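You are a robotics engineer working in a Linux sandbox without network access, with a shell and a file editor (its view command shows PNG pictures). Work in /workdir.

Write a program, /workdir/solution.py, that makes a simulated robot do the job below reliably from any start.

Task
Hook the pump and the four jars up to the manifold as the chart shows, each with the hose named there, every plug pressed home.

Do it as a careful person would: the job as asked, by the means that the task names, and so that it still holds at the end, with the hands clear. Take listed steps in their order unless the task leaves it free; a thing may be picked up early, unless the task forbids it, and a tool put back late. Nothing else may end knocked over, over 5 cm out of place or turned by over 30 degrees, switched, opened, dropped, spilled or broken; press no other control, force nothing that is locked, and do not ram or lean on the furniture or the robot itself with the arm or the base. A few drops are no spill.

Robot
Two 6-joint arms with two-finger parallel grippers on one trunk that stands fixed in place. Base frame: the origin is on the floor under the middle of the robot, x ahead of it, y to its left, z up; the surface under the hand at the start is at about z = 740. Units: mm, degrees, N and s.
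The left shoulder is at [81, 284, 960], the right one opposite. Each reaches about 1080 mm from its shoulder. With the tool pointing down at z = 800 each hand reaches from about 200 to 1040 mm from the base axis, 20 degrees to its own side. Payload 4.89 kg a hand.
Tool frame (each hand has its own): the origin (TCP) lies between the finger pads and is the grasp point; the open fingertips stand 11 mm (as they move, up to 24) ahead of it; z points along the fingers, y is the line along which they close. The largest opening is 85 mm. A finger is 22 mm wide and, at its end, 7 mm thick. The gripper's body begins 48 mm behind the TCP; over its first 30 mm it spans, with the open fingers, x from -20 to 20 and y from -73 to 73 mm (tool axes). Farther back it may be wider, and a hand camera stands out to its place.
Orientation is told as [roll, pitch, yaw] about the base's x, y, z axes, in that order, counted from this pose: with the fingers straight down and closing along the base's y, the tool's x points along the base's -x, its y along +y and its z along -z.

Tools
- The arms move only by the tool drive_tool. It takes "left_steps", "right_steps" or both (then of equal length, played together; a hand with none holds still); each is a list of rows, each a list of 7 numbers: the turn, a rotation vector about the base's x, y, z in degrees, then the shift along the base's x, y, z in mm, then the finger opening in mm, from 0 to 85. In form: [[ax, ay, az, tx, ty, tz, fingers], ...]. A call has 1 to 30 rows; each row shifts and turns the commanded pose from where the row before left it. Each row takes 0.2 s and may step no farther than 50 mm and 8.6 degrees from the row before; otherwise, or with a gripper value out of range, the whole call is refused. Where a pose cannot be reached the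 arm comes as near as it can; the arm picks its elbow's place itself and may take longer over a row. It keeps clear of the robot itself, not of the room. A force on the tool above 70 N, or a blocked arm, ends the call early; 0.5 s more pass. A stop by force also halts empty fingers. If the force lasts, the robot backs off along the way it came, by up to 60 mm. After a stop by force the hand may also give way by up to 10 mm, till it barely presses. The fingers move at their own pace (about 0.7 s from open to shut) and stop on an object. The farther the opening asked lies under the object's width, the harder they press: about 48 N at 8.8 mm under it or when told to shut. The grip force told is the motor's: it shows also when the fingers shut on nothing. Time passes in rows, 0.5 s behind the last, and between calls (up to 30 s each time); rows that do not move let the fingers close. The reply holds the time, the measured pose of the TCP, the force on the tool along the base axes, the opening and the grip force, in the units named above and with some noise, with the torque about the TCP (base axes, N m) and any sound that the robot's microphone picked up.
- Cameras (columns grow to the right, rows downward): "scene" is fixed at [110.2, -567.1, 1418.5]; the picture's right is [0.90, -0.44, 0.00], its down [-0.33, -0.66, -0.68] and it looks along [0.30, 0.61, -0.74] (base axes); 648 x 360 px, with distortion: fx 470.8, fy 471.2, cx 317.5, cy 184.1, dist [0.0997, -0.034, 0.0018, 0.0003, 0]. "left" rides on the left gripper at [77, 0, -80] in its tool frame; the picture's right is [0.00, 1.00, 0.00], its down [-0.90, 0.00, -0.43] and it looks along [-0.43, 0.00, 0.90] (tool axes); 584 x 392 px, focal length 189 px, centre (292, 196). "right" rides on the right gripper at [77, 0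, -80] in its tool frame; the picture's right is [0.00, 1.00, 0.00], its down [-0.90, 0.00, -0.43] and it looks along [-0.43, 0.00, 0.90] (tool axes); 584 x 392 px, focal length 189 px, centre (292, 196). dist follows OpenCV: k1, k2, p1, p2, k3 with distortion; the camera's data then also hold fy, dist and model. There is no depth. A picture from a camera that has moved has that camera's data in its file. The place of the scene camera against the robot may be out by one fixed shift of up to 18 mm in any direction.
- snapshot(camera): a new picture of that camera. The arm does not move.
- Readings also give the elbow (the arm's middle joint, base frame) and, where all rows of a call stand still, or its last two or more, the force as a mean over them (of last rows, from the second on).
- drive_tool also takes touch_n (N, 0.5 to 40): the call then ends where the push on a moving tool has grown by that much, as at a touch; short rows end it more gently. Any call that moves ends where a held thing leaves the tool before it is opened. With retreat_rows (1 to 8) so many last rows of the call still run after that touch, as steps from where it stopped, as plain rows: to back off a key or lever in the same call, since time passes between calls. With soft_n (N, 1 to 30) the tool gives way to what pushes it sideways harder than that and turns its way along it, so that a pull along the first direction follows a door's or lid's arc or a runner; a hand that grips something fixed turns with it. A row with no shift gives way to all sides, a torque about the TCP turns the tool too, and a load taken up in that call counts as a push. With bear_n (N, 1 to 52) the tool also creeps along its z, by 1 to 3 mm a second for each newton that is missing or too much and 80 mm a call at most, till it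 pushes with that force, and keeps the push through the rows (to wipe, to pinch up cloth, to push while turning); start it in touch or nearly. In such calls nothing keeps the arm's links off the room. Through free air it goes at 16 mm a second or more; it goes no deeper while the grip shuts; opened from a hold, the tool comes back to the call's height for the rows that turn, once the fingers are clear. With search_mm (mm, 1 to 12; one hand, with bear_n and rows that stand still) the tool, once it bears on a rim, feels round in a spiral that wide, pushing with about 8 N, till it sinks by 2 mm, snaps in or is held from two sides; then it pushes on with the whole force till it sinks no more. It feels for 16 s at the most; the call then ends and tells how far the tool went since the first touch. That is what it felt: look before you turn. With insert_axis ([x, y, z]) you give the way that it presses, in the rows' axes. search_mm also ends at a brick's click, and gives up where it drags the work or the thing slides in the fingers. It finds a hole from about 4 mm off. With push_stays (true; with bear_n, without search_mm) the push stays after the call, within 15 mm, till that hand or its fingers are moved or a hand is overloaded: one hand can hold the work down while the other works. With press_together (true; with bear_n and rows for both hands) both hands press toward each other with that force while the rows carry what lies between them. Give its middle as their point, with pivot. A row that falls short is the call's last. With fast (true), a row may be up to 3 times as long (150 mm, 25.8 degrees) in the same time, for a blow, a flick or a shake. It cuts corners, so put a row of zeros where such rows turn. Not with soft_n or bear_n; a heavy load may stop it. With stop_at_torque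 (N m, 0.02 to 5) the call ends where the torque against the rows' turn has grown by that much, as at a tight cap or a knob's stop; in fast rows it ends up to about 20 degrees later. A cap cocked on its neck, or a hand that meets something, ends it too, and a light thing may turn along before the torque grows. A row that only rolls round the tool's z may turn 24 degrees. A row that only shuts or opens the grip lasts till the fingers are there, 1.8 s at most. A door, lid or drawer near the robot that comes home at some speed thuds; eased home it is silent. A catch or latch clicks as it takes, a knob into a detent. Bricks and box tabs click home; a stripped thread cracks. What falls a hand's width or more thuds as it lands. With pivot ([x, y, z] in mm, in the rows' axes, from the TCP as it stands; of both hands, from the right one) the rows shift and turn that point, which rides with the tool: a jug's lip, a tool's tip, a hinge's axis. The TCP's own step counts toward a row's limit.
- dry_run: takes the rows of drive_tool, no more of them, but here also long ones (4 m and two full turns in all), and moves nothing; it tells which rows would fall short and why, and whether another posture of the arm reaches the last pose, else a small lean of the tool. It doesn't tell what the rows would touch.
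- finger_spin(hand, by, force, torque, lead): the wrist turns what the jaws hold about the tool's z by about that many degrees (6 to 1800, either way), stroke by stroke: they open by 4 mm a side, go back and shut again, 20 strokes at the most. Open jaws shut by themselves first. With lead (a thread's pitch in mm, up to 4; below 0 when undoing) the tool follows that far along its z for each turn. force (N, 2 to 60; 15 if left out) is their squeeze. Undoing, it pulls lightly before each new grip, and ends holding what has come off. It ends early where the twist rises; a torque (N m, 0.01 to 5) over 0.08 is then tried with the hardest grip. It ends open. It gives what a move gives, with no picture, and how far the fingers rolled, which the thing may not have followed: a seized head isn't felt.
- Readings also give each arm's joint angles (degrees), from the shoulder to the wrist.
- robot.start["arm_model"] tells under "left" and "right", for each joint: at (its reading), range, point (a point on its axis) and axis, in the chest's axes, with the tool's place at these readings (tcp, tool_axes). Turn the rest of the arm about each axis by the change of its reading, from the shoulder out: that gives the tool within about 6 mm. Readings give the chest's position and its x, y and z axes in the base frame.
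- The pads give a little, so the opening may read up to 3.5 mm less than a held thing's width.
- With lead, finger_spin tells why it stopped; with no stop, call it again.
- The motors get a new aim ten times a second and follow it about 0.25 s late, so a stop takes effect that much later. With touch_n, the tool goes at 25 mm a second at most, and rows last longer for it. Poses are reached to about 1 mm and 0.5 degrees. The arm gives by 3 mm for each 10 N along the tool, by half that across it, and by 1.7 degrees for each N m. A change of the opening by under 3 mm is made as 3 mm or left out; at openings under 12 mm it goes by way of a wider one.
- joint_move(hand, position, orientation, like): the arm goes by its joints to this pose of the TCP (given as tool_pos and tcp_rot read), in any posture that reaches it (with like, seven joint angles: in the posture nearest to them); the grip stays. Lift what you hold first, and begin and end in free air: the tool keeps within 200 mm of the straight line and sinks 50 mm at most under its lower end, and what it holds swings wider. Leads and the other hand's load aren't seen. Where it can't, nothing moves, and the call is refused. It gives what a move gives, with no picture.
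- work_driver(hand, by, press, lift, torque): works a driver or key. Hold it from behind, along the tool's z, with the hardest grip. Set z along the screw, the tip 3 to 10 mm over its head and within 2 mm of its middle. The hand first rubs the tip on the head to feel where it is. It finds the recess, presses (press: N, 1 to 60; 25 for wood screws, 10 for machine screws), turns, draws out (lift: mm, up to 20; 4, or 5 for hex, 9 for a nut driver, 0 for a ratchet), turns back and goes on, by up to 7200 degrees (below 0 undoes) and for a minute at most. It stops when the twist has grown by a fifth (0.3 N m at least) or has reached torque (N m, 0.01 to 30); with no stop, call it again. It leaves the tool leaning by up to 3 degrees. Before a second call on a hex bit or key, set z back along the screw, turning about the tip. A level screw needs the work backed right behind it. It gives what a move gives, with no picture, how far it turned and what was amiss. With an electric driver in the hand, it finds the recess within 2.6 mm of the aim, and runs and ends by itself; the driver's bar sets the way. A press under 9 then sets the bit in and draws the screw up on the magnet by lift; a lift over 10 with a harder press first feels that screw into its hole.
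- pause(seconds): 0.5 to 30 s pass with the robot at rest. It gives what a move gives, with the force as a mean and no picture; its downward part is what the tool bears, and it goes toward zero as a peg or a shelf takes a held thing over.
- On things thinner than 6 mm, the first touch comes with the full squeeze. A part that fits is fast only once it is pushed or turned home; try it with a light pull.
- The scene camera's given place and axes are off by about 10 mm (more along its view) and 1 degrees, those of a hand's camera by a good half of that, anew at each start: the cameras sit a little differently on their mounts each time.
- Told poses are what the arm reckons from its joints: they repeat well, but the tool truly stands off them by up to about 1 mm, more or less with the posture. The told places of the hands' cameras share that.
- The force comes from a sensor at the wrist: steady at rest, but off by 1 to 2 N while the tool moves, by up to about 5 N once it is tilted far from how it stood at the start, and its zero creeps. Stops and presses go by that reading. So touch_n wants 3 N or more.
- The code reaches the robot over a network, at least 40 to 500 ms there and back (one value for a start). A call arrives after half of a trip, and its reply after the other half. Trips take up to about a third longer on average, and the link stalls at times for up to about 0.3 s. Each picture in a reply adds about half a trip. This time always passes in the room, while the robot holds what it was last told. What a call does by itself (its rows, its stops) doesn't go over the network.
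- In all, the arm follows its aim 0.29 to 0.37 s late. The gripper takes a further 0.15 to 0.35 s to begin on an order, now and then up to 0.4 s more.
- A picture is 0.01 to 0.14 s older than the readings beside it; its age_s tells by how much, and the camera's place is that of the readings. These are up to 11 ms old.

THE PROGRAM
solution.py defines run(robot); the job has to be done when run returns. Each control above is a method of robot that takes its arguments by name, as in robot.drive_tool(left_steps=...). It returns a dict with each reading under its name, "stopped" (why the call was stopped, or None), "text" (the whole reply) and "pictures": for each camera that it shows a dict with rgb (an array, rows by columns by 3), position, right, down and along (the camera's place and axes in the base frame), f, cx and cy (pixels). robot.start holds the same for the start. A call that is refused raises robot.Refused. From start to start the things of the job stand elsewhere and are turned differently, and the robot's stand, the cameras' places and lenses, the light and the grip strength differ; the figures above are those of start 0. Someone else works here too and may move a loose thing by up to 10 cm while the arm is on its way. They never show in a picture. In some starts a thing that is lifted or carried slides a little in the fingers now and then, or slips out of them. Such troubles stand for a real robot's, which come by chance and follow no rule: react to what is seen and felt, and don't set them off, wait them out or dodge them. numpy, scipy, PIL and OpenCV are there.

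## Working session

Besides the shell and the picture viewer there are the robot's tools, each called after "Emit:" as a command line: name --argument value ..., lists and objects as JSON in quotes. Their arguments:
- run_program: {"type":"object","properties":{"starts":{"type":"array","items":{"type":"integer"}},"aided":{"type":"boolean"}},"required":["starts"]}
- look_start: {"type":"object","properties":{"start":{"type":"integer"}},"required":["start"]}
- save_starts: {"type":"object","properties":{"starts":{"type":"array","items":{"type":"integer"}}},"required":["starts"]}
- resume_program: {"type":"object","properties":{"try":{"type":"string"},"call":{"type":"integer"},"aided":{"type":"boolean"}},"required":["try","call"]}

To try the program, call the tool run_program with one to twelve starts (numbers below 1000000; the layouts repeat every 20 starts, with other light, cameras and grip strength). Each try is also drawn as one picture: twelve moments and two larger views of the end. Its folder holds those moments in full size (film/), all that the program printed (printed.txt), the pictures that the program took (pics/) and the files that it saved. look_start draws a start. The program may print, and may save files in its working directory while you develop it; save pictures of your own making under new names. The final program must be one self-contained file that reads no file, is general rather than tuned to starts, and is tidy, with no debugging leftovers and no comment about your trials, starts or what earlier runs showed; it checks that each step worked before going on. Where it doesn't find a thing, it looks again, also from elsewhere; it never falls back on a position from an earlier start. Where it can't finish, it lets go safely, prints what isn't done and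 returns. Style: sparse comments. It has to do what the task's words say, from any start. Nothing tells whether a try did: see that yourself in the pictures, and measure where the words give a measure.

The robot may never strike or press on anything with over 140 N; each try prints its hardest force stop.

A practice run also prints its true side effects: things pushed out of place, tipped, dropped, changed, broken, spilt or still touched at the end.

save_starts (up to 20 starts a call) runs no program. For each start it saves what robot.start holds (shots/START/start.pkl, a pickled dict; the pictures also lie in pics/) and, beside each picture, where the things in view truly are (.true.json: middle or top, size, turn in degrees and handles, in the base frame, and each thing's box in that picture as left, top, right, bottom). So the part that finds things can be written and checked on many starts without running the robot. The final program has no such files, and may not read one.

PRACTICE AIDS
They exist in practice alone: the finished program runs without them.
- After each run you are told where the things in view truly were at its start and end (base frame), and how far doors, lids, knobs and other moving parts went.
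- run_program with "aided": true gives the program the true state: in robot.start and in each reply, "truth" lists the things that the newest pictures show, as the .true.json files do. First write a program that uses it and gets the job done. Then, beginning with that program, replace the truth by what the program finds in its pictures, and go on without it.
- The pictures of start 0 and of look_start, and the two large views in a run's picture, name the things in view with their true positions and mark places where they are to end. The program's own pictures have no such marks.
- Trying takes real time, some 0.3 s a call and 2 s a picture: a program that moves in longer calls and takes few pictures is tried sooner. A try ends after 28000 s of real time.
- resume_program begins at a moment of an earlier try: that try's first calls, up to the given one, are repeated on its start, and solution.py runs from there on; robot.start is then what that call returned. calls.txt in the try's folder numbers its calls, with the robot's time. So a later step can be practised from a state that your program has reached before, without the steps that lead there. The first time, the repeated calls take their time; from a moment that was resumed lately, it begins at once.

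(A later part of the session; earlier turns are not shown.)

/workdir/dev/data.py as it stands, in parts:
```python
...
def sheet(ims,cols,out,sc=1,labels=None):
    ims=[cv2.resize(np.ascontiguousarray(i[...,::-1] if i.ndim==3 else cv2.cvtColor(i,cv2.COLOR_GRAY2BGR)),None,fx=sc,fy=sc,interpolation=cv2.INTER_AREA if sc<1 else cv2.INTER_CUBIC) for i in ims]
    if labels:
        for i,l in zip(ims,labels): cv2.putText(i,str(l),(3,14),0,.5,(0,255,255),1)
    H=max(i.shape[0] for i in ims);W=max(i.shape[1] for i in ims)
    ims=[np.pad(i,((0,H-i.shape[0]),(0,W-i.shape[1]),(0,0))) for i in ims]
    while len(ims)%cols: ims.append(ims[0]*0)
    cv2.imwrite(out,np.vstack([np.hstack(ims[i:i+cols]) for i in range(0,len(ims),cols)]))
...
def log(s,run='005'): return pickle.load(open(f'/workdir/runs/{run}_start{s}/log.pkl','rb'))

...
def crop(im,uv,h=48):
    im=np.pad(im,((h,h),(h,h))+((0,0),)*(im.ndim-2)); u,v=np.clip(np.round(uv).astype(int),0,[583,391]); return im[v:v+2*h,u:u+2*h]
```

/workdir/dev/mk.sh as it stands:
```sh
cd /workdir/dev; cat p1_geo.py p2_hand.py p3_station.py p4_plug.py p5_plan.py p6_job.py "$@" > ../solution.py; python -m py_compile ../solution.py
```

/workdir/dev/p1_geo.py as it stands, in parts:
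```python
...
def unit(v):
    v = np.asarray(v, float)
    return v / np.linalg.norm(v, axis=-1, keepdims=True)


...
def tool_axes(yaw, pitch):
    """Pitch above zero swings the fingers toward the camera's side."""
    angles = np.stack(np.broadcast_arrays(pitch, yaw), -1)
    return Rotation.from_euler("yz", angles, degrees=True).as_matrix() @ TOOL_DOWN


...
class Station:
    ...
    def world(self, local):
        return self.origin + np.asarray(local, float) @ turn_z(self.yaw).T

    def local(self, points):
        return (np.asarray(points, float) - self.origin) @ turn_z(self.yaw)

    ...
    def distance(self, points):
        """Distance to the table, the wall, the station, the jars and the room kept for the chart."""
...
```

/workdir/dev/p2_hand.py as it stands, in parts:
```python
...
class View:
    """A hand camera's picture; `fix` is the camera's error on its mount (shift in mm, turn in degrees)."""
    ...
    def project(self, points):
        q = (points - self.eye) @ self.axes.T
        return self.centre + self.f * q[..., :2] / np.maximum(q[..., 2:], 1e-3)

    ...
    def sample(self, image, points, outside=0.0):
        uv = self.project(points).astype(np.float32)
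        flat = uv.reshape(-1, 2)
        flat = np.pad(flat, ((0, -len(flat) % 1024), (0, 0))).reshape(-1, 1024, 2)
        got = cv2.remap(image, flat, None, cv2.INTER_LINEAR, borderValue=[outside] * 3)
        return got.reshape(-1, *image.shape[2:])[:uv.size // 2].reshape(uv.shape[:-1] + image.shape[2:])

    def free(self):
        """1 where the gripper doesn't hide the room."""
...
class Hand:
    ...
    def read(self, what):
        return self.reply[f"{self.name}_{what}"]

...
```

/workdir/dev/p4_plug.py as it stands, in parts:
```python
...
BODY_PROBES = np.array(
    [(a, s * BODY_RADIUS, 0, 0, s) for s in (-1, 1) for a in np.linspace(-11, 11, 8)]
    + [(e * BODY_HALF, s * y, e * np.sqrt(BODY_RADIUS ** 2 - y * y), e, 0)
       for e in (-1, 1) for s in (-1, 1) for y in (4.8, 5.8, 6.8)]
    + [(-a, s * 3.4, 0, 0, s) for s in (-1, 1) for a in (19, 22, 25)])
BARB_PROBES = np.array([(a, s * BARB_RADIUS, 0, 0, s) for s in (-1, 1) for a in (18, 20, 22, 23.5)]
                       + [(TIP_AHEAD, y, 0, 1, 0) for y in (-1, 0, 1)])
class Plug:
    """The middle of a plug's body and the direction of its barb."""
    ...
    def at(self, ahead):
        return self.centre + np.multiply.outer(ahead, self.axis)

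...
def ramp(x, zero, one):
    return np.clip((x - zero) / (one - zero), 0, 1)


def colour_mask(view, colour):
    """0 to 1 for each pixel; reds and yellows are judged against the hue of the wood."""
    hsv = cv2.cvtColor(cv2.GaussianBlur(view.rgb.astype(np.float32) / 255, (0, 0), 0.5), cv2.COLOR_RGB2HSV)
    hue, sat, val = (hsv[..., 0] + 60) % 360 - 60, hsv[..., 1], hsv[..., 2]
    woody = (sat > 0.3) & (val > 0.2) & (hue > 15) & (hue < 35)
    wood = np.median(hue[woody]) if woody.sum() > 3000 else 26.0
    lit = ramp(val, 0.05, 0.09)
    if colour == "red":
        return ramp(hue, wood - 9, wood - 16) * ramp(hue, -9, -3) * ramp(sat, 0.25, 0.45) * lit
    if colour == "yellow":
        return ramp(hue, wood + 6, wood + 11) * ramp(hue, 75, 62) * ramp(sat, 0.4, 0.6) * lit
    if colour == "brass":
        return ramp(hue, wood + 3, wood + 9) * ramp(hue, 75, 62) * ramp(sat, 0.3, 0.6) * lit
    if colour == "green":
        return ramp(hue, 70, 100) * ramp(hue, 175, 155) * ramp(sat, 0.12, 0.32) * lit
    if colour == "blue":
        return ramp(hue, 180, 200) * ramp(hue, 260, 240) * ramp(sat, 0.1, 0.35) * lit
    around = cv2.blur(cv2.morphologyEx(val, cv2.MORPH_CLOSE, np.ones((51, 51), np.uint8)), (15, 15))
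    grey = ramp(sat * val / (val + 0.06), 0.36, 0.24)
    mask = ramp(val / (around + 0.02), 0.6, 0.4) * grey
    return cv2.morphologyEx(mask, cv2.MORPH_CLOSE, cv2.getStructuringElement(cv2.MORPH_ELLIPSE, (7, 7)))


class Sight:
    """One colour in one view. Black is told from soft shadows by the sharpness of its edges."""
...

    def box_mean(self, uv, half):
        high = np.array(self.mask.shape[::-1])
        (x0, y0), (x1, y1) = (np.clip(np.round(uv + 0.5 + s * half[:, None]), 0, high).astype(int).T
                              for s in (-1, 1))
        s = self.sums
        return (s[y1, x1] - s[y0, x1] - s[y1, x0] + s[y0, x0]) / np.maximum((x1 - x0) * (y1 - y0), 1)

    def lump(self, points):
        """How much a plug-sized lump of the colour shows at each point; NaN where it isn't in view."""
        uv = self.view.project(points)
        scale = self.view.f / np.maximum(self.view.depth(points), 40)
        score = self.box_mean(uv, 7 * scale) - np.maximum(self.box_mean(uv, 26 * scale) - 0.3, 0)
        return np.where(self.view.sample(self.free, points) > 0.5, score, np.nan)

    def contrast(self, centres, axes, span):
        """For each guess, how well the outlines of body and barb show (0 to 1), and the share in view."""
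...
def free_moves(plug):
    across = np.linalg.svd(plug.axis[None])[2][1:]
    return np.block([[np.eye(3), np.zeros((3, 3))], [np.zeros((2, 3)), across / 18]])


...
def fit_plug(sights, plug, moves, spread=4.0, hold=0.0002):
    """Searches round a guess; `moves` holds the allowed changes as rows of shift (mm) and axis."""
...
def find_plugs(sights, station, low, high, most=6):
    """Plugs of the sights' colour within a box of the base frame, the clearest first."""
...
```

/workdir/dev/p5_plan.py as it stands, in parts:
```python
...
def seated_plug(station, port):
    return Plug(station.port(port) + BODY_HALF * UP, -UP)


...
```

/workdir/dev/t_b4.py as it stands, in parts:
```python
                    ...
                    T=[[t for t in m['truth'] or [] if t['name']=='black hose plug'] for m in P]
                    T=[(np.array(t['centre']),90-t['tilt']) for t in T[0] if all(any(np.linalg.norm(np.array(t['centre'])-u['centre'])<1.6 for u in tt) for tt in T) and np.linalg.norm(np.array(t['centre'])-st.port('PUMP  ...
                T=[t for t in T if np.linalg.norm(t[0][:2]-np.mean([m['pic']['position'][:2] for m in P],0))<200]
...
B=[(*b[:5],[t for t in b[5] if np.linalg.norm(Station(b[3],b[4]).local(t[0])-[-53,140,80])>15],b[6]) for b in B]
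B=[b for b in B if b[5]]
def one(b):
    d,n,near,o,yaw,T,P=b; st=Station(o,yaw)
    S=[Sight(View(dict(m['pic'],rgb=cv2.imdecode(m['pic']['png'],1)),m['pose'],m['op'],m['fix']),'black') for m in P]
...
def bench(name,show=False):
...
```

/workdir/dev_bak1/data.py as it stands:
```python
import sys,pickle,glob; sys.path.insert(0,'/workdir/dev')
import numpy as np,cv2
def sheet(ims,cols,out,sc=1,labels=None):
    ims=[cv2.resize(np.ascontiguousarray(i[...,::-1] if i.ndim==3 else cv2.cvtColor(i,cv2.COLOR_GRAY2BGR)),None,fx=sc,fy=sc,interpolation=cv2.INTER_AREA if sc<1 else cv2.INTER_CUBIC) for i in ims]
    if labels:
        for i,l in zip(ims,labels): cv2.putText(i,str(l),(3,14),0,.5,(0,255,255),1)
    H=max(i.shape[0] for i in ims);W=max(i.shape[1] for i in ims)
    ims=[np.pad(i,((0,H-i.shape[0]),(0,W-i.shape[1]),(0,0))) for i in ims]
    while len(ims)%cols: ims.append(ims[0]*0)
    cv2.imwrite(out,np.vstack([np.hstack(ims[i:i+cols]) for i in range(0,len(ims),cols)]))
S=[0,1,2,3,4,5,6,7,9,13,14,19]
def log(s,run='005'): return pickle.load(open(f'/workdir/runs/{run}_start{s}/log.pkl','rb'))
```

```bash
cd /workdir/dev; cat > t_b5.py <<'E'
from t_b4 import *
want=[('011_start13',31),('011_start15',35),('012_start27',24),('015_start40',24),('015_start40',28),('015_start47',28),('015_start47',31),('017_start213',20),('017_start213',26),('017_start213',29)]
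ims=[]
for w in want:
    b=[b for b in B if (b[0],b[1])==w][0]
    S=[Sight(View(dict(m['pic'],rgb=cv2.imdecode(m['pic']['png'],1)),m['pose'],m['op'],m['fix']),'black') for m in b[6]]
    c,dip=b[5][0]; st=Station(b[3],b[4])
    best=None
    for az in range(0,360,45):
        ax=tool_axes(az,-dip)[:,0]; p=Plug(c-6*ax,ax); p=fit_plug(S,p,free_moves(p))
        if best is None or p.quality>best.quality: best=p
    p=best
    print(w,'q %.2f'%p.quality,'err',(p.at(6)-c).round(1),'dip',round(p.dip()),dip,'lump',np.round([s.lump(p.centre[None])[0] for s in S],2),'gap',st.distance(p.centre).round(1),np.round([s.contrast(p.centre[None],p.axis[None],1.8)[[0,2],0] for s in S],2).tolist())
    for s in S:
        v=s.view; uv=v.project(p.centre); h=32; sc=4
        g=np.clip(255*(v.rgb/255.)**0.6,0,255).astype(np.uint8)
        im=cv2.resize(crop(g,uv,h),None,fx=sc,fy=sc,interpolation=cv2.INTER_CUBIC)
        ray=unit(p.centre-v.eye); side=unit(np.cross(p.axis,ray)); bulge=np.cross(p.axis,side)*np.sign(p.axis@ray); fr=np.stack([p.axis,side,bulge])
        for pr,col in ((BODY_PROBES,(0,255,0)),(BARB_PROBES,(0,0,255))):
            for q in v.project(p.centre+pr[:,:3]@fr):
                cv2.circle(im,tuple(np.round((q-np.round(uv)+h+.5)*sc).astype(int).tolist()),1,col,-1)
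        ims.append(im)
sheet(ims,6,'/workdir/v.png',1)
E
python t_b5.py
```

```text
('011_start13', 31) q 0.41 err [ 2.  -0.9 -1.1] dip 24 29 lump [0.99 0.97 0.97] gap 19.3 [[0.2800000011920929, 0.699999988079071], [0.28999999165534973, 0.8799999952316284], [0.38999998569488525, 0.4399999976158142]]
('011_start15', 35) q 0.39 err [ 1.  -0.5  0.2] dip 52 56 lump [0.92 0.88  nan] gap 29.5 [[0.4099999964237213, 0.4099999964237213], [0.2800000011920929, 0.6299999952316284], [0.0, 0.17000000178813934]]
('012_start27', 24) q 0.44 err [ 0.6 -0.9 -0.8] dip 36 40 lump [0.95 0.97 0.97] gap 22.3 [[0.4699999988079071, 0.6899999976158142], [0.3100000023841858, 0.11999999731779099], [0.4699999988079071, 0.7799999713897705]]
('015_start40', 24) q 0.45 err [-0.5 -1.  -0.7] dip 27 29 lump [0.95 0.9  0.93] gap 20.5 [[0.5199999809265137, 0.9599999785423279], [0.30000001192092896, 0.18000000715255737], [0.3400000035762787, 0.7300000190734863]]
('015_start40', 28) q 0.17 err [-2.7 -5.3  2.6] dip 70 72 lump [0.72 0.95 0.61] gap 14.5 [[0.029999999329447746, 0.05999999865889549], [0.4399999976158142, 0.0], [0.17000000178813934, 0.009999999776482582]]
('015_start47', 28) q 0.33 err [ 1.1 -0.7 -0.2] dip 44 49 lump [1.   1.   0.93] gap 16.2 [[0.47999998927116394, 0.03999999910593033], [0.18000000715255737, 0.49000000953674316], [0.18000000715255737, 0.8600000143051147]]
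('015_start47', 31) q 0.36 err [-0.7  1.2 -3.9] dip 53 49 lump [0.93 0.85 0.96] gap 15.3 [[0.41999998688697815, 0.6200000047683716], [0.2800000011920929, 0.0], [0.3499999940395355, 0.5600000023841858]]
('017_start213', 20) q 0.15 err [-11.9  -0.4  -2.6] dip 58 50 lump [0.74 0.64 0.9 ] gap 13.7 [[0.23999999463558197, -0.0], [0.2199999988079071, 0.0], [0.11999999731779099, 0.03999999910593033]]
('017_start213', 26) q 0.18 err [-8.8 -2.1 -6.3] dip 65 50 lump [0.84 0.82 0.37] gap 7.0 [[0.3499999940395355, 0.009999999776482582], [0.20999999344348907, 0.019999999552965164], [0.14000000059604645, 0.07000000029802322]]
('017_start213', 29) q 0.12 err [-5.6 -2.   0.8] dip 64 50 lump [0.87 0.79 0.87] gap 14.1 [[0.20999999344348907, 0.009999999776482582], [-0.0, -0.019999999552965164], [0.20999999344348907, 0.12999999523162842]]
```

View /workdir/v.png

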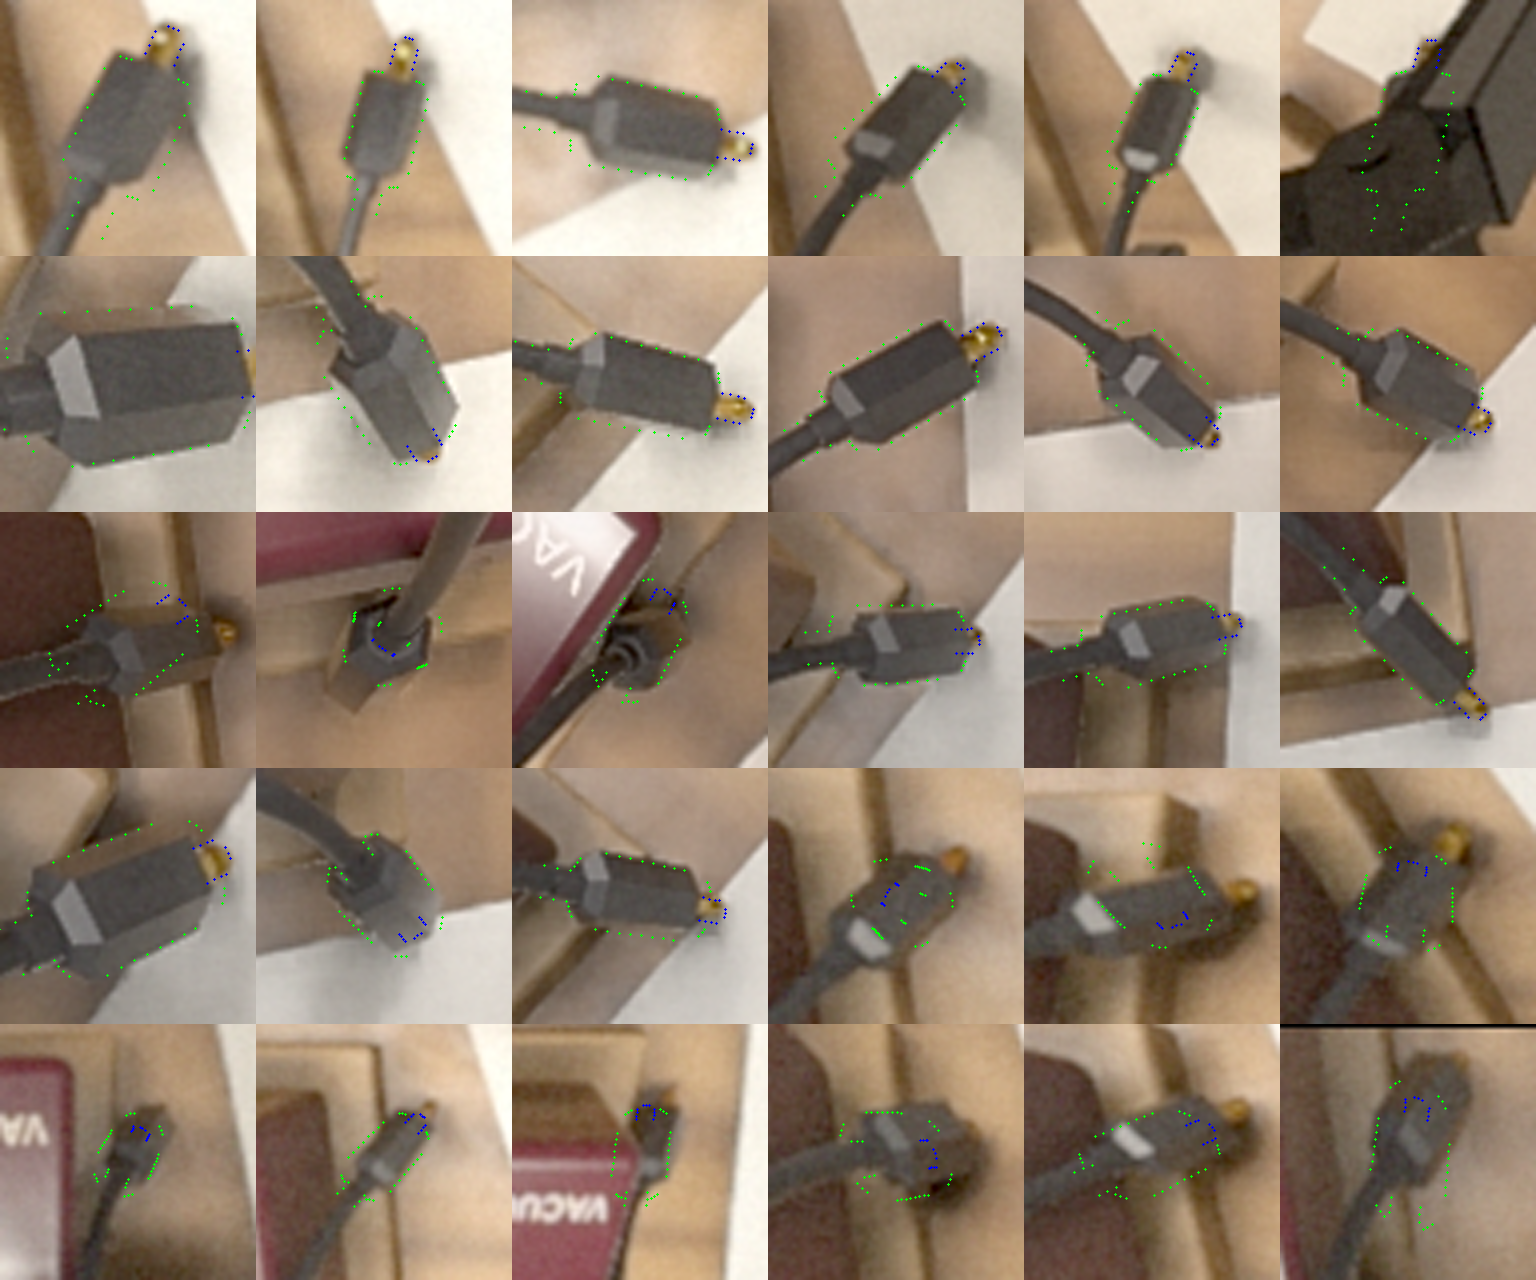

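```bash
cd /workdir/dev; cat > t_b6.py <<'E'
import t_b4,sys
from t_b4 import *
G=t_b4.__dict__
init0=Sight.__init__
def mk(k=1.5,s0=0.55,s1=0.4,scale=0.6,br=True,blur=0.6):
    def init(self,view,colour):
        init0(self,view,colour)
        rgb=cv2.GaussianBlur(view.rgb.astype(np.float32),(0,0),blur)+8
        self.dark=((-np.log(rgb.mean(-1))-k*np.log(rgb[...,0]/rgb[...,1:].mean(-1)))*0.6/scale).astype(np.float32)
        hsv = cv2.cvtColor(cv2.GaussianBlur(view.rgb.astype(np.float32) / 255, (0, 0), 0.5), cv2.COLOR_RGB2HSV)
        hue, sat, val = (hsv[..., 0] + 60) % 360 - 60, hsv[..., 1], hsv[..., 2]
        around = cv2.blur(cv2.morphologyEx(val, cv2.MORPH_CLOSE, np.ones((51, 51), np.uint8)), (15, 15))
        loose=ramp(sat*val/(val+.06),s0,s1)*ramp(val/(around+.02),.7,.5)*ramp(hue,5,15)
        near=cv2.dilate(self.mask,cv2.getStructuringElement(cv2.MORPH_ELLIPSE,(7,7)))
        self.loose=np.maximum(self.mask,loose*near).astype(np.float32)
        if br:
            b=ramp(sat,.66,.8)*ramp(hue,18,26)*ramp(hue,75,62)*ramp(val/(around+.02),.35,.5)
            self.brass=np.maximum(self.brass,cv2.morphologyEx(b.astype(np.float32),cv2.MORPH_CLOSE,np.ones((3,3),np.uint8)))
    Sight.__init__=init
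    def contrast(self, centres, axes, span):
        ray = unit(centres - self.view.eye)
        side = unit(np.cross(axes, ray) + 1e-9)
        bulge = np.cross(axes, side) * np.sign((axes * ray).sum(-1, keepdims=True))
        frame = np.stack([axes, side, bulge], 1)
        scores = []
        for probes, image in ((BODY_PROBES, self.loose), (BARB_PROBES, self.brass)):
            points, out = centres[:, None] + probes[:, :3] @ frame, probes[:, 3:] @ frame[:, :2]
            pairs = np.stack([points - span * out, points + span * out])
            inside, outside = self.view.sample(image, pairs)
            edge = inside - outside
            if self.black and image is self.loose:
                dark = self.view.sample(self.dark, pairs)
                edge = inside * np.tanh((dark[0] - dark[1]) / 0.6)
            seen = self.view.sample(self.free, points)
            scores.append((edge * seen).mean(1))
            scores.append(seen.mean(1))
        return np.array(scores)
    Sight.contrast=contrast
if __name__=='__main__':
    mk(br=False); bench('loose')
    mk(); bench('loose+br',True)
    mk(scale=.4); bench('loose+br .4')
E
time python t_b6.py | cut -c1-150
```

```text
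loose board 92 err med/p90 1.0 1.7 >3mm 0 dip>10 0 q<.42 0 q p10/med [0.64 0.73]
loose other 58 err med/p90 1.4 99.0 >3mm 11 dip>10 8 q<.42 8 q p10/med [0.   0.69]
loose false >.42: 4 >.5: 1 max 0.56
loose+br board 92 err med/p90 1.0 1.7 >3mm 0 dip>10 0 q<.42 0 q p10/med [0.64 0.73]
loose+br other 58 err med/p90 1.4 37.4 >3mm 10 dip>10 7 q<.42 8 q p10/med [0.19 0.69]
loose+br false >.42: 5 >.5: 1 max 0.56
   011_start13 40 None [-95.0, 238.0, 18.0] 29 [99, 99, 0]
   011_start15 53 None [-60.0, 220.0, 19.0] 66 [10.98, 30.94, 0.27]
   011_start8 30 None [-138.0, 288.0, 22.0] 40 [3.33, 3.82, 0.66]
   012_start29 23 125 [-133.0, 254.0, 19.0] 31 [3.22, 2.87, 0.68]
   015_start40 28 190 [-76.0, 202.0, 23.0] 72 [99, 99, 0]
   015_start40 31 270 [-76.0, 202.0, 23.0] 72 [2.53, 1.62, 0.29]
   015_start40 34 270 [-76.0, 202.0, 23.0] 72 [99, 99, 0]
   015_start47 31 125 [-112.0, 212.0, 24.0] 49 [3.43, 4.15, 0.48]
   017_start213 20 190 [-77.0, 207.0, 21.0] 50 [99, 99, 0]
   017_start213 26 270 [-77.0, 207.0, 21.0] 50 [99, 99, 0]
   017_start213 29 270 [-77.0, 207.0, 21.0] 50 [99, 99, 0]
loose+br .4 board 92 err med/p90 1.0 1.7 >3mm 0 dip>10 0 q<.42 0 q p10/med [0.72 0.8 ]
loose+br .4 other 58 err med/p90 1.4 37.8 >3mm 9 dip>10 7 q<.42 8 q p10/med [0.23 0.75]
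loose+br .4 false >.42: 12 >.5: 1 max 0.6
real	4m34.060s
user	8m16.674s
sys	0m7.492s
```

```bash
cd /workdir/dev; cat > t_b7.py <<'E'
from t_b6 import *
mk()
def two(b):
    d,n,near,o,yaw,T,P=b; st=Station(o,yaw)
    S=[Sight(View(dict(m['pic'],rgb=cv2.imdecode(m['pic']['png'],1)),m['pose'],m['op'],m['fix']),'black') for m in P]
    c=T[0][0]; w=70 if near==125 else 130
    F=find_plugs(S,st,np.append(c[:2]-w,716),np.append(c[:2]+w,max(856,c[2]+40)))
    F=[f for f in F if all(np.linalg.norm(f.centre-seated_plug(st,p).centre)>20 for p in ('PUMP port','pump'))]
    F=[f for f in F if ('213' in d or (f.quality>.42 and all(np.linalg.norm(f.at(6)-c)>12 for c,_ in T) and not(f.centre[2]<759 and f.quality>.5 and abs(st.local(f.centre)[1])>240)))]
    ims=[]
    for p in F:
      print(d,n,st.local(p.at(6)).round(),round(p.dip()),round(p.quality,2),flush=True)
      for s in S:
        v=s.view; uv=v.project(p.centre); h=32; sc=3
        g=np.clip(255*(v.rgb/255.)**0.6,0,255).astype(np.uint8)
        im=cv2.resize(crop(g,uv,h),None,fx=sc,fy=sc,interpolation=cv2.INTER_CUBIC)
        ray=unit(p.centre-v.eye); side=unit(np.cross(p.axis,ray)); bulge=np.cross(p.axis,side)*np.sign(p.axis@ray); fr=np.stack([p.axis,side,bulge])
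        for pr,col in ((BODY_PROBES,(0,255,0)),(BARB_PROBES,(0,0,255))):
            for q in v.project(p.centre+pr[:,:3]@fr):
                cv2.circle(im,tuple(np.round((q-np.round(uv)+h+.5)*sc).astype(int).tolist()),1,col,-1)
        cv2.putText(im,f'{d[-4:]} {n} {p.quality:.2f}',(3,14),0,.5,(255,255,0),1)
        ims.append(im)
    return ims
import multiprocessing as mp
with mp.get_context('fork').Pool(2) as p: R=p.map(two,B,4)
sheet([i for r in R for i in r],6,'/workdir/v.png',1)
E
python t_b7.py
```

```text
011_start15 35 [-91. 244.   8.] 0 0.44
015_start40 12 [-123.  264.   -5.] 37 0.48
015_start54 20 [-132.  232.    8.] 0 0.56
016_start49 23 [-130.  256.    5.] -18 0.44
017_start213 20 [-88. 207.  15.] 45 0.44
017_start213 20 [ 30. 103. 107.] -54 0.41
017_start213 20 [  2. 136.  57.] 39 0.35
017_start213 20 [ 12. 123.  58.] 25 0.33
017_start213 20 [ 25. 107.  45.] 35 0.33
017_start213 20 [37. 93. 36.] 48 0.33
017_start213 26 [-86. 207.   9.] 63 0.34
017_start213 26 [ 28. 122.  80.] 0 0.31
017_start213 26 [28. 89. 38.] 19 0.28
017_start213 29 [ 49. 183.  26.] -12 0.36
017_start213 29 [-88. 207.  15.] 56 0.33
```

View /workdir/v.png

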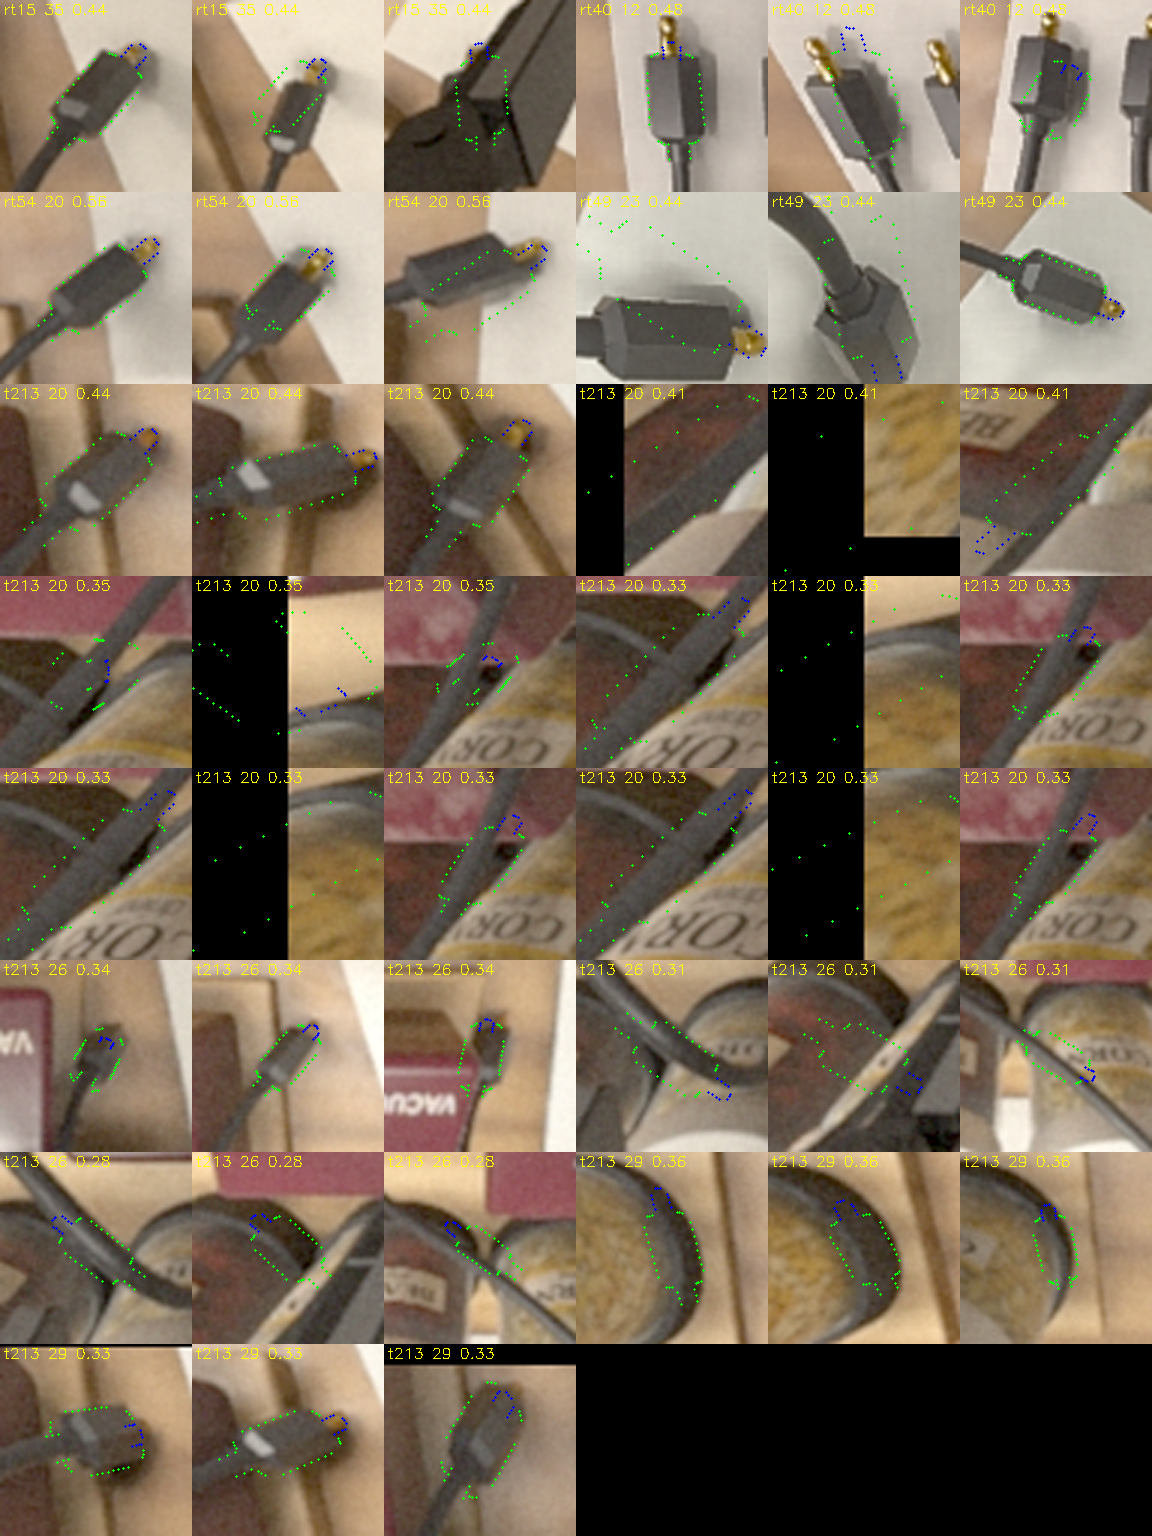

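```bash
cd /workdir; grep -h "found colour=black" runs/017_start213/notes.txt | cut -c1-260 | head -12; echo; for d in runs/01[347]_start*; do echo -n "${d#runs/} "; grep -h "found colour=black" $d/notes.txt | sed -n 3,4p | sed -E 's/.*near=([0-9]+) plugs=\(\((\[[^]]*\]), [-0-9.]+, ([-0-9.]+), ([0-9.]+)\).*/\1 \2 dip \3 q \4 |/' | tr '\n' ' '; echo; done
```

```text
c45 t63 p13 found colour=black near=190 plugs=(([-111.9, 299.9, 16.0], 16.0, -0.0, 0.62), ([-102.2, 263.2, 16.0], 16.9, -0.0, 0.57))
c54 t73 p16 found colour=black near=125 plugs=(([-111.8, 299.4, 16.0], 14.8, -0.0, 0.69), ([-99.5, 266.4, 5.6], 5.1, 27.4, 0.47))
c86 t124 p22 found colour=black near=190 plugs=()
c95 t133 p25 found colour=black near=270 plugs=()
c104 t144 p28 found colour=black near=270 plugs=(([-63.8, 44.5, 57.8], 102.5, 72.4, 0.35), ([-60.0, 35.2, 52.0], 116.1, -0.0, 0.32))
c113 t154 p31 found colour=black near=270 plugs=()
c122 t163 p34 found colour=black near=270 plugs=()
c131 t172 p37 found colour=black near=270 plugs=(([-63.8, 45.3, 56.9], 23.3, -75.1, 0.35))
c140 t181 p40 found colour=black near=270 plugs=(([-66.0, 46.0, 56.2], -37.3, 85.5, 0.37), ([-28.9, 157.9, 154.7], 174.3, -11.9, 0.28))
c149 t192 p43 found colour=black near=125 plugs=(([-46.2, 108.1, 130.2], 70.8, 32.5, 0.3), ([-60.8, 89.4, 139.4], 89.1, 41.4, 0.29))
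c158 t202 p46 found colour=black near=190 plugs=()
c167 t211 p49 found colour=black near=270 plugs=()

013_start106 190 [-129.8, 244.0, 21.9] dip 28.9 q 0.69 | 125 [-129.9, 244.5, 22.0] dip 27.6 q 0.73 | 
013_start108 190 [-116.4, 241.2, 22.5] dip 30.6 q 0.58 | 125 [-118.1, 243.0, 21.2] dip 32.3 q 0.59 | 
013_start110 190 [-126.7, 238.9, 23.7] dip 33.6 q 0.52 | 125 [-129.6, 239.4, 20.2] dip 36.6 q 0.53 | 
013_start111 190 [-115.2, 233.6, 20.3] dip 25.6 q 0.53 | 125 [-114.9, 234.5, 20.5] dip 25.2 q 0.55 | 
013_start112 190 [-121.8, 238.4, 21.7] dip 32.3 q 0.48 | 125 [-123.1, 238.4, 21.3] dip 26.3 q 0.52 | 
013_start115 190 [-106.5, 248.8, 22.5] dip 29.1 q 0.7 | 125 [-107.0, 250.2, 22.5] dip 32.8 q 0.73 | 
013_start116 190 [-112.2, 233.3, 4.5] dip -17.5 q 0.4 | 125 [-112.9, 236.0, 22.3] dip 26.8 q 0.47 | 
013_start117 190 [-121.3, 237.9, 20.2] dip 24.4 q 0.55 | 125 [-122.5, 242.7, 21.4] dip 38.4 q 0.55 | 
013_start118 190 [-98.9, 243.7, 22.0] dip 30.5 q 0.62 | 125 [-99.2, 244.5, 22.9] dip 30.7 q 0.59 | 
013_start119 190 [-87.3, 238.7, 21.7] dip 31.7 q 0.44 | 125 [-90.2, 241.4, 19.2] dip 35.6 q 0.48 | 
014_start106 190 [-131.2, 245.2, 21.8] dip 28.3 q 0.7 | 125 [-131.4, 245.7, 21.3] dip 28.7 q 0.6 | 
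014_start112 190 [-121.4, 237.7, 21.9] dip 30.0 q 0.47 | 125 [-122.8, 237.8, 21.2] dip 27.2 q 0.5 | 
014_start121 190 [-88.4, 244.6, 21.6] dip 29.9 q 0.62 | 125 [-88.8, 245.5, 21.8] dip 28.9 q 0.58 | 
014_start122 190 [-127.5, 252.6, 21.9] dip 33.0 q 0.73 | 125 [-127.7, 253.7, 20.8] dip 31.2 q 0.61 | 
014_start123 190 [-124.0, 237.5, 22.2] dip 29.7 q 0.66 | 125 [-124.6, 238.3, 23.0] dip 30.3 q 0.58 | 
014_start125 190 [-111.5, 243.1, 21.1] dip 31.0 q 0.67 | 125 [-111.7, 244.2, 21.4] dip 30.0 q 0.68 | 
014_start132 190 [-122.0, 240.6, 21.7] dip 29.5 q 0.67 | 125 [-122.8, 241.1, 20.8] dip 30.2 q 0.72 | 
014_start138 190 [-95.4, 241.4, 22.5] dip 29.8 q 0.59 | 125 [-95.3, 242.2, 20.2] dip 29.0 q 0.6 | 
017_start200 190 [-98.2, 241.6, 23.4] dip 33.2 q 0.5 | 125 [-100.1, 239.7, 20.0] dip 27.6 q 0.42 | 
017_start204 190 [-123.1, 234.3, 21.8] dip 28.7 q 0.61 | 125 [-123.1, 233.9, 20.7] dip 26.5 q 0.57 | 
017_start207 190 [-120.7, 222.1, 24.5] dip 36.1 q 0.56 | 125 [-120.6, 222.5, 23.6] dip 32.9 q 0.5 | 
017_start209 190 [-123.2, 250.8, 20.8] dip 26.3 q 0.6 | 125 [-124.5, 253.9, 19.8] dip 35.1 q 0.58 | 
017_start213 c86 t124 p22 found colour=black near=190 plugs=() c95 t133 p25 found colour=black near=270 plugs=() 
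017_start214 190 [-131.2, 236.6, 23.2] dip 32.8 q 0.59 | 125 [-132.2, 235.6, 21.7] dip 27.3 q 0.66 | 
017_start215 190 [-107.0, 250.1, 21.4] dip 28.0 q 0.7 | 125 [-107.7, 250.5, 21.4] dip 28.3 q 0.68 | 
017_start216 190 [-129.0, 241.7, 22.0] dip 30.9 q 0.6 | 125 [-131.6, 243.7, 21.9] dip 36.7 q 0.66 | 
017_start217 190 [-118.6, 238.6, 21.6] dip 28.2 q 0.58 | 125 [-121.4, 241.0, 21.9] dip 36.7 q 0.64 | 
017_start219 190 [-89.4, 237.3, 22.2] dip 31.2 q 0.54 | 125 [-89.0, 237.9, 21.4] dip 29.0 q 0.53 | 
```

```bash
cd /workdir; cp -r dev dev_bak3; cd dev; python - <<'E'
s=open('p4_plug.py').read()
a=s.index('def colour_mask'); b=s.index('    def box_mean')
s=s[:a]+'''def disc(size):
    return cv2.getStructuringElement(cv2.MORPH_ELLIPSE, (size, size))


def colour_mask(view, colour):
    """0 to 1 for each pixel; reds and yellows are judged against the hue of the wood."""
    hsv = cv2.cvtColor(cv2.GaussianBlur(view.rgb.astype(np.float32) / 255, (0, 0), 0.5), cv2.COLOR_RGB2HSV)
    hue, sat, val = (hsv[..., 0] + 60) % 360 - 60, hsv[..., 1], hsv[..., 2]
    woody = (sat > 0.3) & (val > 0.2) & (hue > 15) & (hue < 35)
    wood = float(np.median(hue[woody])) if woody.sum() > 3000 else 26.0
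    lit = ramp(val, 0.05, 0.09)
    if colour == "red":
        return ramp(hue, wood - 9, wood - 16) * ramp(hue, -9, -3) * ramp(sat, 0.25, 0.45) * lit
    if colour == "yellow":
        return ramp(hue, wood + 6, wood + 11) * ramp(hue, 75, 62) * ramp(sat, 0.4, 0.6) * lit
    if colour == "green":
        return ramp(hue, 70, 100) * ramp(hue, 175, 155) * ramp(sat, 0.12, 0.32) * lit
    if colour == "blue":
        return ramp(hue, 180, 200) * ramp(hue, 260, 240) * ramp(sat, 0.1, 0.35) * lit

    # Brass and black are glossy: where they mirror the wood, they take on some of its colour.
    light = val / (cv2.blur(cv2.morphologyEx(val, cv2.MORPH_CLOSE, np.ones((51, 51), np.uint8)), (15, 15)) + 0.02)
    if colour == "brass":
        plain = ramp(hue, wood + 3, wood + 9) * ramp(sat, 0.3, 0.6) * lit
        tinted = ramp(hue, wood - 8, wood) * ramp(sat, 0.66, 0.8) * ramp(light, 0.35, 0.5)
        return cv2.morphologyEx(np.maximum(plain, tinted) * ramp(hue, 75, 62), cv2.MORPH_CLOSE, np.ones((3, 3), np.uint8))
    sat = sat * val / (val + 0.06)
    plain = cv2.morphologyEx(ramp(light, 0.6, 0.4) * ramp(sat, 0.36, 0.24), cv2.MORPH_CLOSE, disc(7))
    tinted = ramp(light, 0.7, 0.5) * ramp(sat, 0.55, 0.4) * ramp(hue, 5, 15)
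    return np.maximum(plain, tinted * cv2.dilate(plain, disc(7)))


class Sight:
    """One colour in one view. Black is told from soft shadows by the sharpness of its edges."""

    def __init__(self, view, colour):
        self.view, self.black = view, colour == "black"
        self.free = view.free()
        self.mask, self.brass = (colour_mask(view, c).astype(np.float32) for c in (colour, "brass"))
        rgb = cv2.GaussianBlur(view.rgb.astype(np.float32), (0, 0), 0.6) + 8
        self.dark = -np.log(rgb.mean(-1)) - 1.5 * np.log(rgb[..., 0] / rgb[..., 1:].mean(-1))
        self.sums = cv2.integral(self.mask * self.free).astype(np.float32)

'''+s[b:]
open('p4_plug.py','w').write(s)
s=open('t_b4.py').read()
s=s.replace("B=[b for b in B if b[5]]\n","B=[b for b in B if b[5]]\nB=[(*b[:5],[(Station(b[3],b[4]).world([-88,207,16]),50)],b[6]) if '213' in b[0] else b for b in B]\n")
open('t_b4.py','w').write(s)
E
time python t_b4.py | cut -c1-150; cat t_bench.py | head -50
```

```text
104
base board 92 err med/p90 1.0 1.7 >3mm 0 dip>10 0 q<.42 0 q p10/med [0.64 0.73]
base other 58 err med/p90 1.4 35.0 >3mm 11 dip>10 7 q<.42 7 q p10/med [0.24 0.69]
base false >.42: 3 >.5: 1 max 0.56
   011_start13 40 None [-95.0, 238.0, 18.0] 29 [99, 99, 0]
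   011_start15 35 None [-94.0, 251.0, 25.0] 56 [3.1, 5.84, 0.6]
   011_start15 53 None [-60.0, 220.0, 19.0] 66 [99, 99, 0]
   011_start8 30 None [-138.0, 288.0, 22.0] 40 [3.27, 3.99, 0.66]
   012_start29 23 125 [-133.0, 254.0, 19.0] 31 [3.15, 2.84, 0.67]
   015_start40 28 190 [-76.0, 202.0, 23.0] 72 [99, 99, 0]
   015_start40 31 270 [-76.0, 202.0, 23.0] 72 [99, 99, 0]
   015_start40 34 270 [-76.0, 202.0, 23.0] 72 [99, 99, 0]
   015_start47 31 125 [-112.0, 212.0, 24.0] 49 [3.5, 3.94, 0.48]
   017_start213 20 190 [-88.0, 207.0, 16.0] 50 [0.81, 0.61, 0.44]
   017_start213 26 270 [-88.0, 207.0, 16.0] 50 [7.51, 12.8, 0.34]
   017_start213 29 270 [-88.0, 207.0, 16.0] 50 [99, 99, 0]
from data import *
load_code(globals())
import os
if not os.path.exists('/tmp/bench.pkl'):
    B=[]
    for d in sorted(glob.glob('/workdir/runs/01[1-9]_*')):
        if not os.path.exists(d+'/log.pkl'): continue
        L=pics(d); st=[l for l in L if l['tag']=='calibrated'][1]; st=Station(st['origin'],st['yaw']); seen=[]
        for i,l in enumerate(L):
            if l['tag']=='found' and l['colour']=='black':
                P=[m for m in L[:i] if m['tag']=='pic'][-3:]
                T=[[t for t in m['truth'] if t['name']=='black hose plug' and t['centre'][2]<785] for m in P]
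                for t in T[0]:
                    c=np.array(t['centre'])
                    if all(any(np.linalg.norm(c-u['centre'])<1.5 for u in tt) for tt in T) and np.linalg.norm(c[:2]-P[0]['pose'][:2])<170 and not any(np.linalg.norm(c-x)<3 for x in seen):
                        seen.append(c); B.append((d[-11:],P[0]['n'],st.origin,st.yaw,c,90-t['tilt'],[{k:m[k] for k in ('pic','pose','op','fix')} for m in P]))
    for b in B:
        for m in b[-1]: m['pic'].pop('png',None)
    pickle.dump(B,open('/tmp/bench.pkl','wb'))
B=pickle.load(open('/tmp/bench.pkl','rb'))
def bench(verbose=True):
    E=[]
    for d,n,o,yaw,c,dip,P in B:
        st=Station(o,yaw); S=[Sight(View(m['pic'],m['pose'],m['op'],m['fix']),'black') for m in P]
        F=find_plugs(S,st,c-[60,60,12],c+[60,60,60],4)
        f=min(F,key=lambda p:np.linalg.norm(p.at(6)-c)-p.quality*20) if F else None
        E.append((np.linalg.norm(f.at(6)-c),abs(f.dip()-dip),f.quality) if f else (99,99,0))
        if verbose: print(d[-7:],n,f'dip{dip}',(f.at(6)-c).round(1) if f else None,np.round(E[-1][1:],2))
    E=np.array(E); print('median',np.median(E,0).round(2),'p85',np.percentile(E[:,:2],85,axis=0).round(1),'minq',np.sort(E[:,2])[:4].round(2),'bad',(E[:,0]>3).sum(),len(E))
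if __name__=='__main__': bench()
real	1m24.232s
user	2m35.320s
sys	0m3.298s
```

```bash
cd /workdir/dev; cat > t_b6.py <<'E'
import t_b4,sys
from t_b4 import *
def mk(hide):
    def contrast(self, centres, axes, span):
        ray = unit(centres - self.view.eye)
        side = unit(np.cross(axes, ray) + 1e-9)
        cos=(axes * ray).sum(-1, keepdims=True)
        bulge = np.cross(axes, side) * np.sign(cos)
        frame = np.stack([axes, side, bulge], 1)
        outward=np.stack([unit(axes-ray*cos+1e-9),side],1)
        scores = []
        for probes, image in ((BODY_PROBES, self.mask), (BARB_PROBES, self.brass)):
            points, out = centres[:, None] + probes[:, :3] @ frame, probes[:, 3:] @ outward
            pairs = np.stack([points - span * out, points + span * out])
            inside, outside = self.view.sample(image, pairs)
            edge = inside - outside
            if self.black and image is self.mask:
                dark = self.view.sample(self.dark, pairs)
                edge = inside * np.tanh((dark[0] - dark[1]) / 0.6)
            seen = self.view.sample(self.free, points)
            scores.append((edge * seen).mean(1))
            scores.append(seen.mean(1))
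        return np.array(scores)
    Sight.contrast=contrast
if __name__=='__main__':
    mk(0); bench('outw',True)
E
time python t_b6.py | cut -c1-150
```

```text
outw board 92 err med/p90 1.0 1.7 >3mm 1 dip>10 0 q<.42 0 q p10/med [0.65 0.73]
outw other 58 err med/p90 1.5 4.4 >3mm 9 dip>10 6 q<.42 7 q p10/med [0.36 0.71]
outw false >.42: 4 >.5: 1 max 0.53
   011_start13 40 None [-95.0, 238.0, 18.0] 29 [99, 99, 0]
   011_start15 53 None [-60.0, 220.0, 19.0] 66 [5.49, 11.28, 0.34]
   011_start8 30 None [-138.0, 288.0, 22.0] 40 [3.27, 4.18, 0.68]
   012_start29 23 125 [-133.0, 254.0, 19.0] 31 [3.98, 8.8, 0.69]
   015_start40 28 190 [-76.0, 202.0, 23.0] 72 [99, 99, 0]
   015_start40 31 270 [-76.0, 202.0, 23.0] 72 [1.26, 3.37, 0.3]
   015_start40 34 270 [-76.0, 202.0, 23.0] 72 [99, 99, 0]
   015_start47 31 125 [-112.0, 212.0, 24.0] 49 [3.39, 4.01, 0.51]
   015_start54 11 190 [-157.0, 250.0, 16.0] 0 [3.36, 6.14, 0.73]
   017_start213 20 190 [-88.0, 207.0, 16.0] 50 [1.0, 1.45, 0.45]
   017_start213 26 270 [-88.0, 207.0, 16.0] 50 [7.4, 14.19, 0.37]
   017_start213 29 270 [-88.0, 207.0, 16.0] 50 [99, 99, 0]
real	1m14.860s
user	2m24.350s
sys	0m3.327s
```

```bash
cd /workdir; grep -v " press \| touch \| dry " runs/017_start213/notes.txt | sed -n '/TROUBLE/,$p' | awk '{print substr($0,1,210)}' | grep -v "travel" | head -70 | tail -45; grep -n "stopped\|force" runs/017_start213/calls.txt | head -5; ls runs/017_start213
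```

```text
c356 t435 p112 found colour=black near=270 plugs=()
c365 t444 p115 found colour=black near=270 plugs=(([-64.3, 45.9, 57.8], 17.0, -74.8, 0.36))
c374 t454 p118 found colour=black near=270 plugs=(([-65.9, 46.3, 56.3], -15.6, 85.9, 0.38))
c374 t454 p118 TROUBLE text=no loose black plug is to be seen
c383 t463 p121 found colour=yellow near=190 plugs=(([-121.9, 335.9, 16.0], 14.9, -0.0, 0.7), ([-131.9, 372.2, 16.0], 15.0, -0.0, 0.68))
c386 t470 p121 grasp cost=9.9 tilt=50 yaw=14.9
c387 t470 p122 pregrasp d=[1.0, 0.29, 0.0] turn=0.22 dip=-0.0 q=0.77
c388 t472 p122 down miss=[-0.53, 0.26, -0.32, -0.42, 0.0] plug=([466.8, 609.8, 756.7], -0.0)
c392 t480 p122 seat port=corn jar turn=40.0 pitch=-40.0 cost=8.0
c393 t480 p123 hole off=[-0.71, 0.13] opening=18.4
c405 t499 p124 seated port=corn jar stands=True snapped=True pic=False
c415 t509 p127 found colour=yellow near=190 plugs=(([-130.3, 372.5, 17.3], -30.8, 12.2, 0.77), ([-97.7, 354.5, 12.0], 146.7, -49.0, 0.28), ([31.1, 304.8, 74.5], 163.3, -57.5, 0.27))
c418 t516 p127 grasp cost=2.7 tilt=50 yaw=-30.8
c419 t516 p128 pregrasp d=[-0.1, 0.3, -2.0] turn=0.25 dip=9.7 q=0.93
c420 t519 p128 down miss=[-0.19, 0.48, -0.73, -0.03, -0.04] plug=([458.0, 650.9, 756.3], 10.8)
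c425 t530 p128 seat port=CORN port turn=0.0 pitch=-40.0 cost=0.0
c426 t530 p129 hole off=[-0.44, 0.23] opening=18.4
c439 t550 p130 seated port=CORN port stands=True snapped=True pic=False
c450 t565 p133 found colour=red near=190 plugs=(([-154.2, -341.5, 16.0], 0.15, -0.0, 0.75), ([-154.2, -379.4, 16.0], 0.0, -0.0, 0.74))
c453 t572 p133 grasp cost=10.3 tilt=50 yaw=0.15
c454 t572 p134 pregrasp d=[-0.41, -0.24, 0.0] turn=1.1 dip=-0.0 q=0.75
c455 t575 p134 down miss=[0.3, 0.24, -0.18, 0.08, -0.4] plug=([432.8, -67.9, 755.6], -0.0)
c459 t584 p134 seat port=BEANS port turn=10.0 pitch=-40.0 cost=9.4
c460 t584 p135 hole off=[-0.22, 0.7] opening=18.4
c475 t605 p135 shoulder off=[-1.6, -0.8, 6.1, 0.2, 0.8] stands=True
c486 t620 p136 seated port=BEANS port stands=True snapped=True pic=False
c496 t631 p139 found colour=red near=190 plugs=(([-163.6, -368.7, 16.0], 70.6, -0.0, 0.72), ([-81.3, -250.9, 43.6], -151.2, -21.1, 0.29))
c499 t638 p139 grasp cost=15.6 tilt=45 yaw=70.6
c500 t638 p140 pregrasp d=[0.74, -0.52, 0.0] turn=0.34 dip=-0.0 q=0.78
c501 t641 p140 down miss=[-0.1, 0.33, 0.35, -0.55, -0.1] plug=([428.5, -100.9, 755.6], -0.0)
c506 t654 p140 seat port=beans jar turn=110.0 pitch=-45.0 cost=7.9
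c507 t654 p141 hole off=[0.18, 0.85] opening=18.4
c521 t674 p141 shoulder off=[-0.8, -0.1, 6.3, -0.1, 0.1] stands=True
c530 t686 p142 seated port=beans jar stands=True snapped=True pic=False
c540 t697 p145 found colour=blue near=190 plugs=(([-154.0, -419.2, 16.0], 0.28, -0.0, 0.73), ([-154.4, -457.1, 16.0], 0.08, -0.0, 0.7))
c543 t704 p145 grasp cost=10.2 tilt=45 yaw=0.28
c544 t704 p146 pregrasp d=[-1.1, -0.4, 0.0] turn=0.26 dip=-0.0 q=0.75
c545 t707 p146 down miss=[-0.53, 0.38, -0.55, -0.13, 0.2] plug=([432.3, -145.7, 755.6], -0.0)
c549 t714 p146 seat port=APPLE port turn=0.0 pitch=-45.0 cost=6.7
c550 t714 p147 hole off=[-0.12, 0.42] opening=18.4
c562 t733 p148 seated port=APPLE port stands=True snapped=True pic=False
c572 t743 p151 found colour=blue near=190 plugs=(([-152.9, -460.7, 16.0], 52.5, -0.0, 0.63))
c581 t752 p154 found colour=blue near=125 plugs=(([-153.9, -461.1, 16.0], 52.2, -0.0, 0.79))
c584 t761 p154 grasp cost=10.9 tilt=50 yaw=52.2
c585 t761 p155 pregrasp d=[2.1, 0.6, 0.0] turn=0.6 dip=-0.0 q=0.62
calls.txt
film
film.png
log.pkl
notes.txt
pics
printed.txt
solution.py
```

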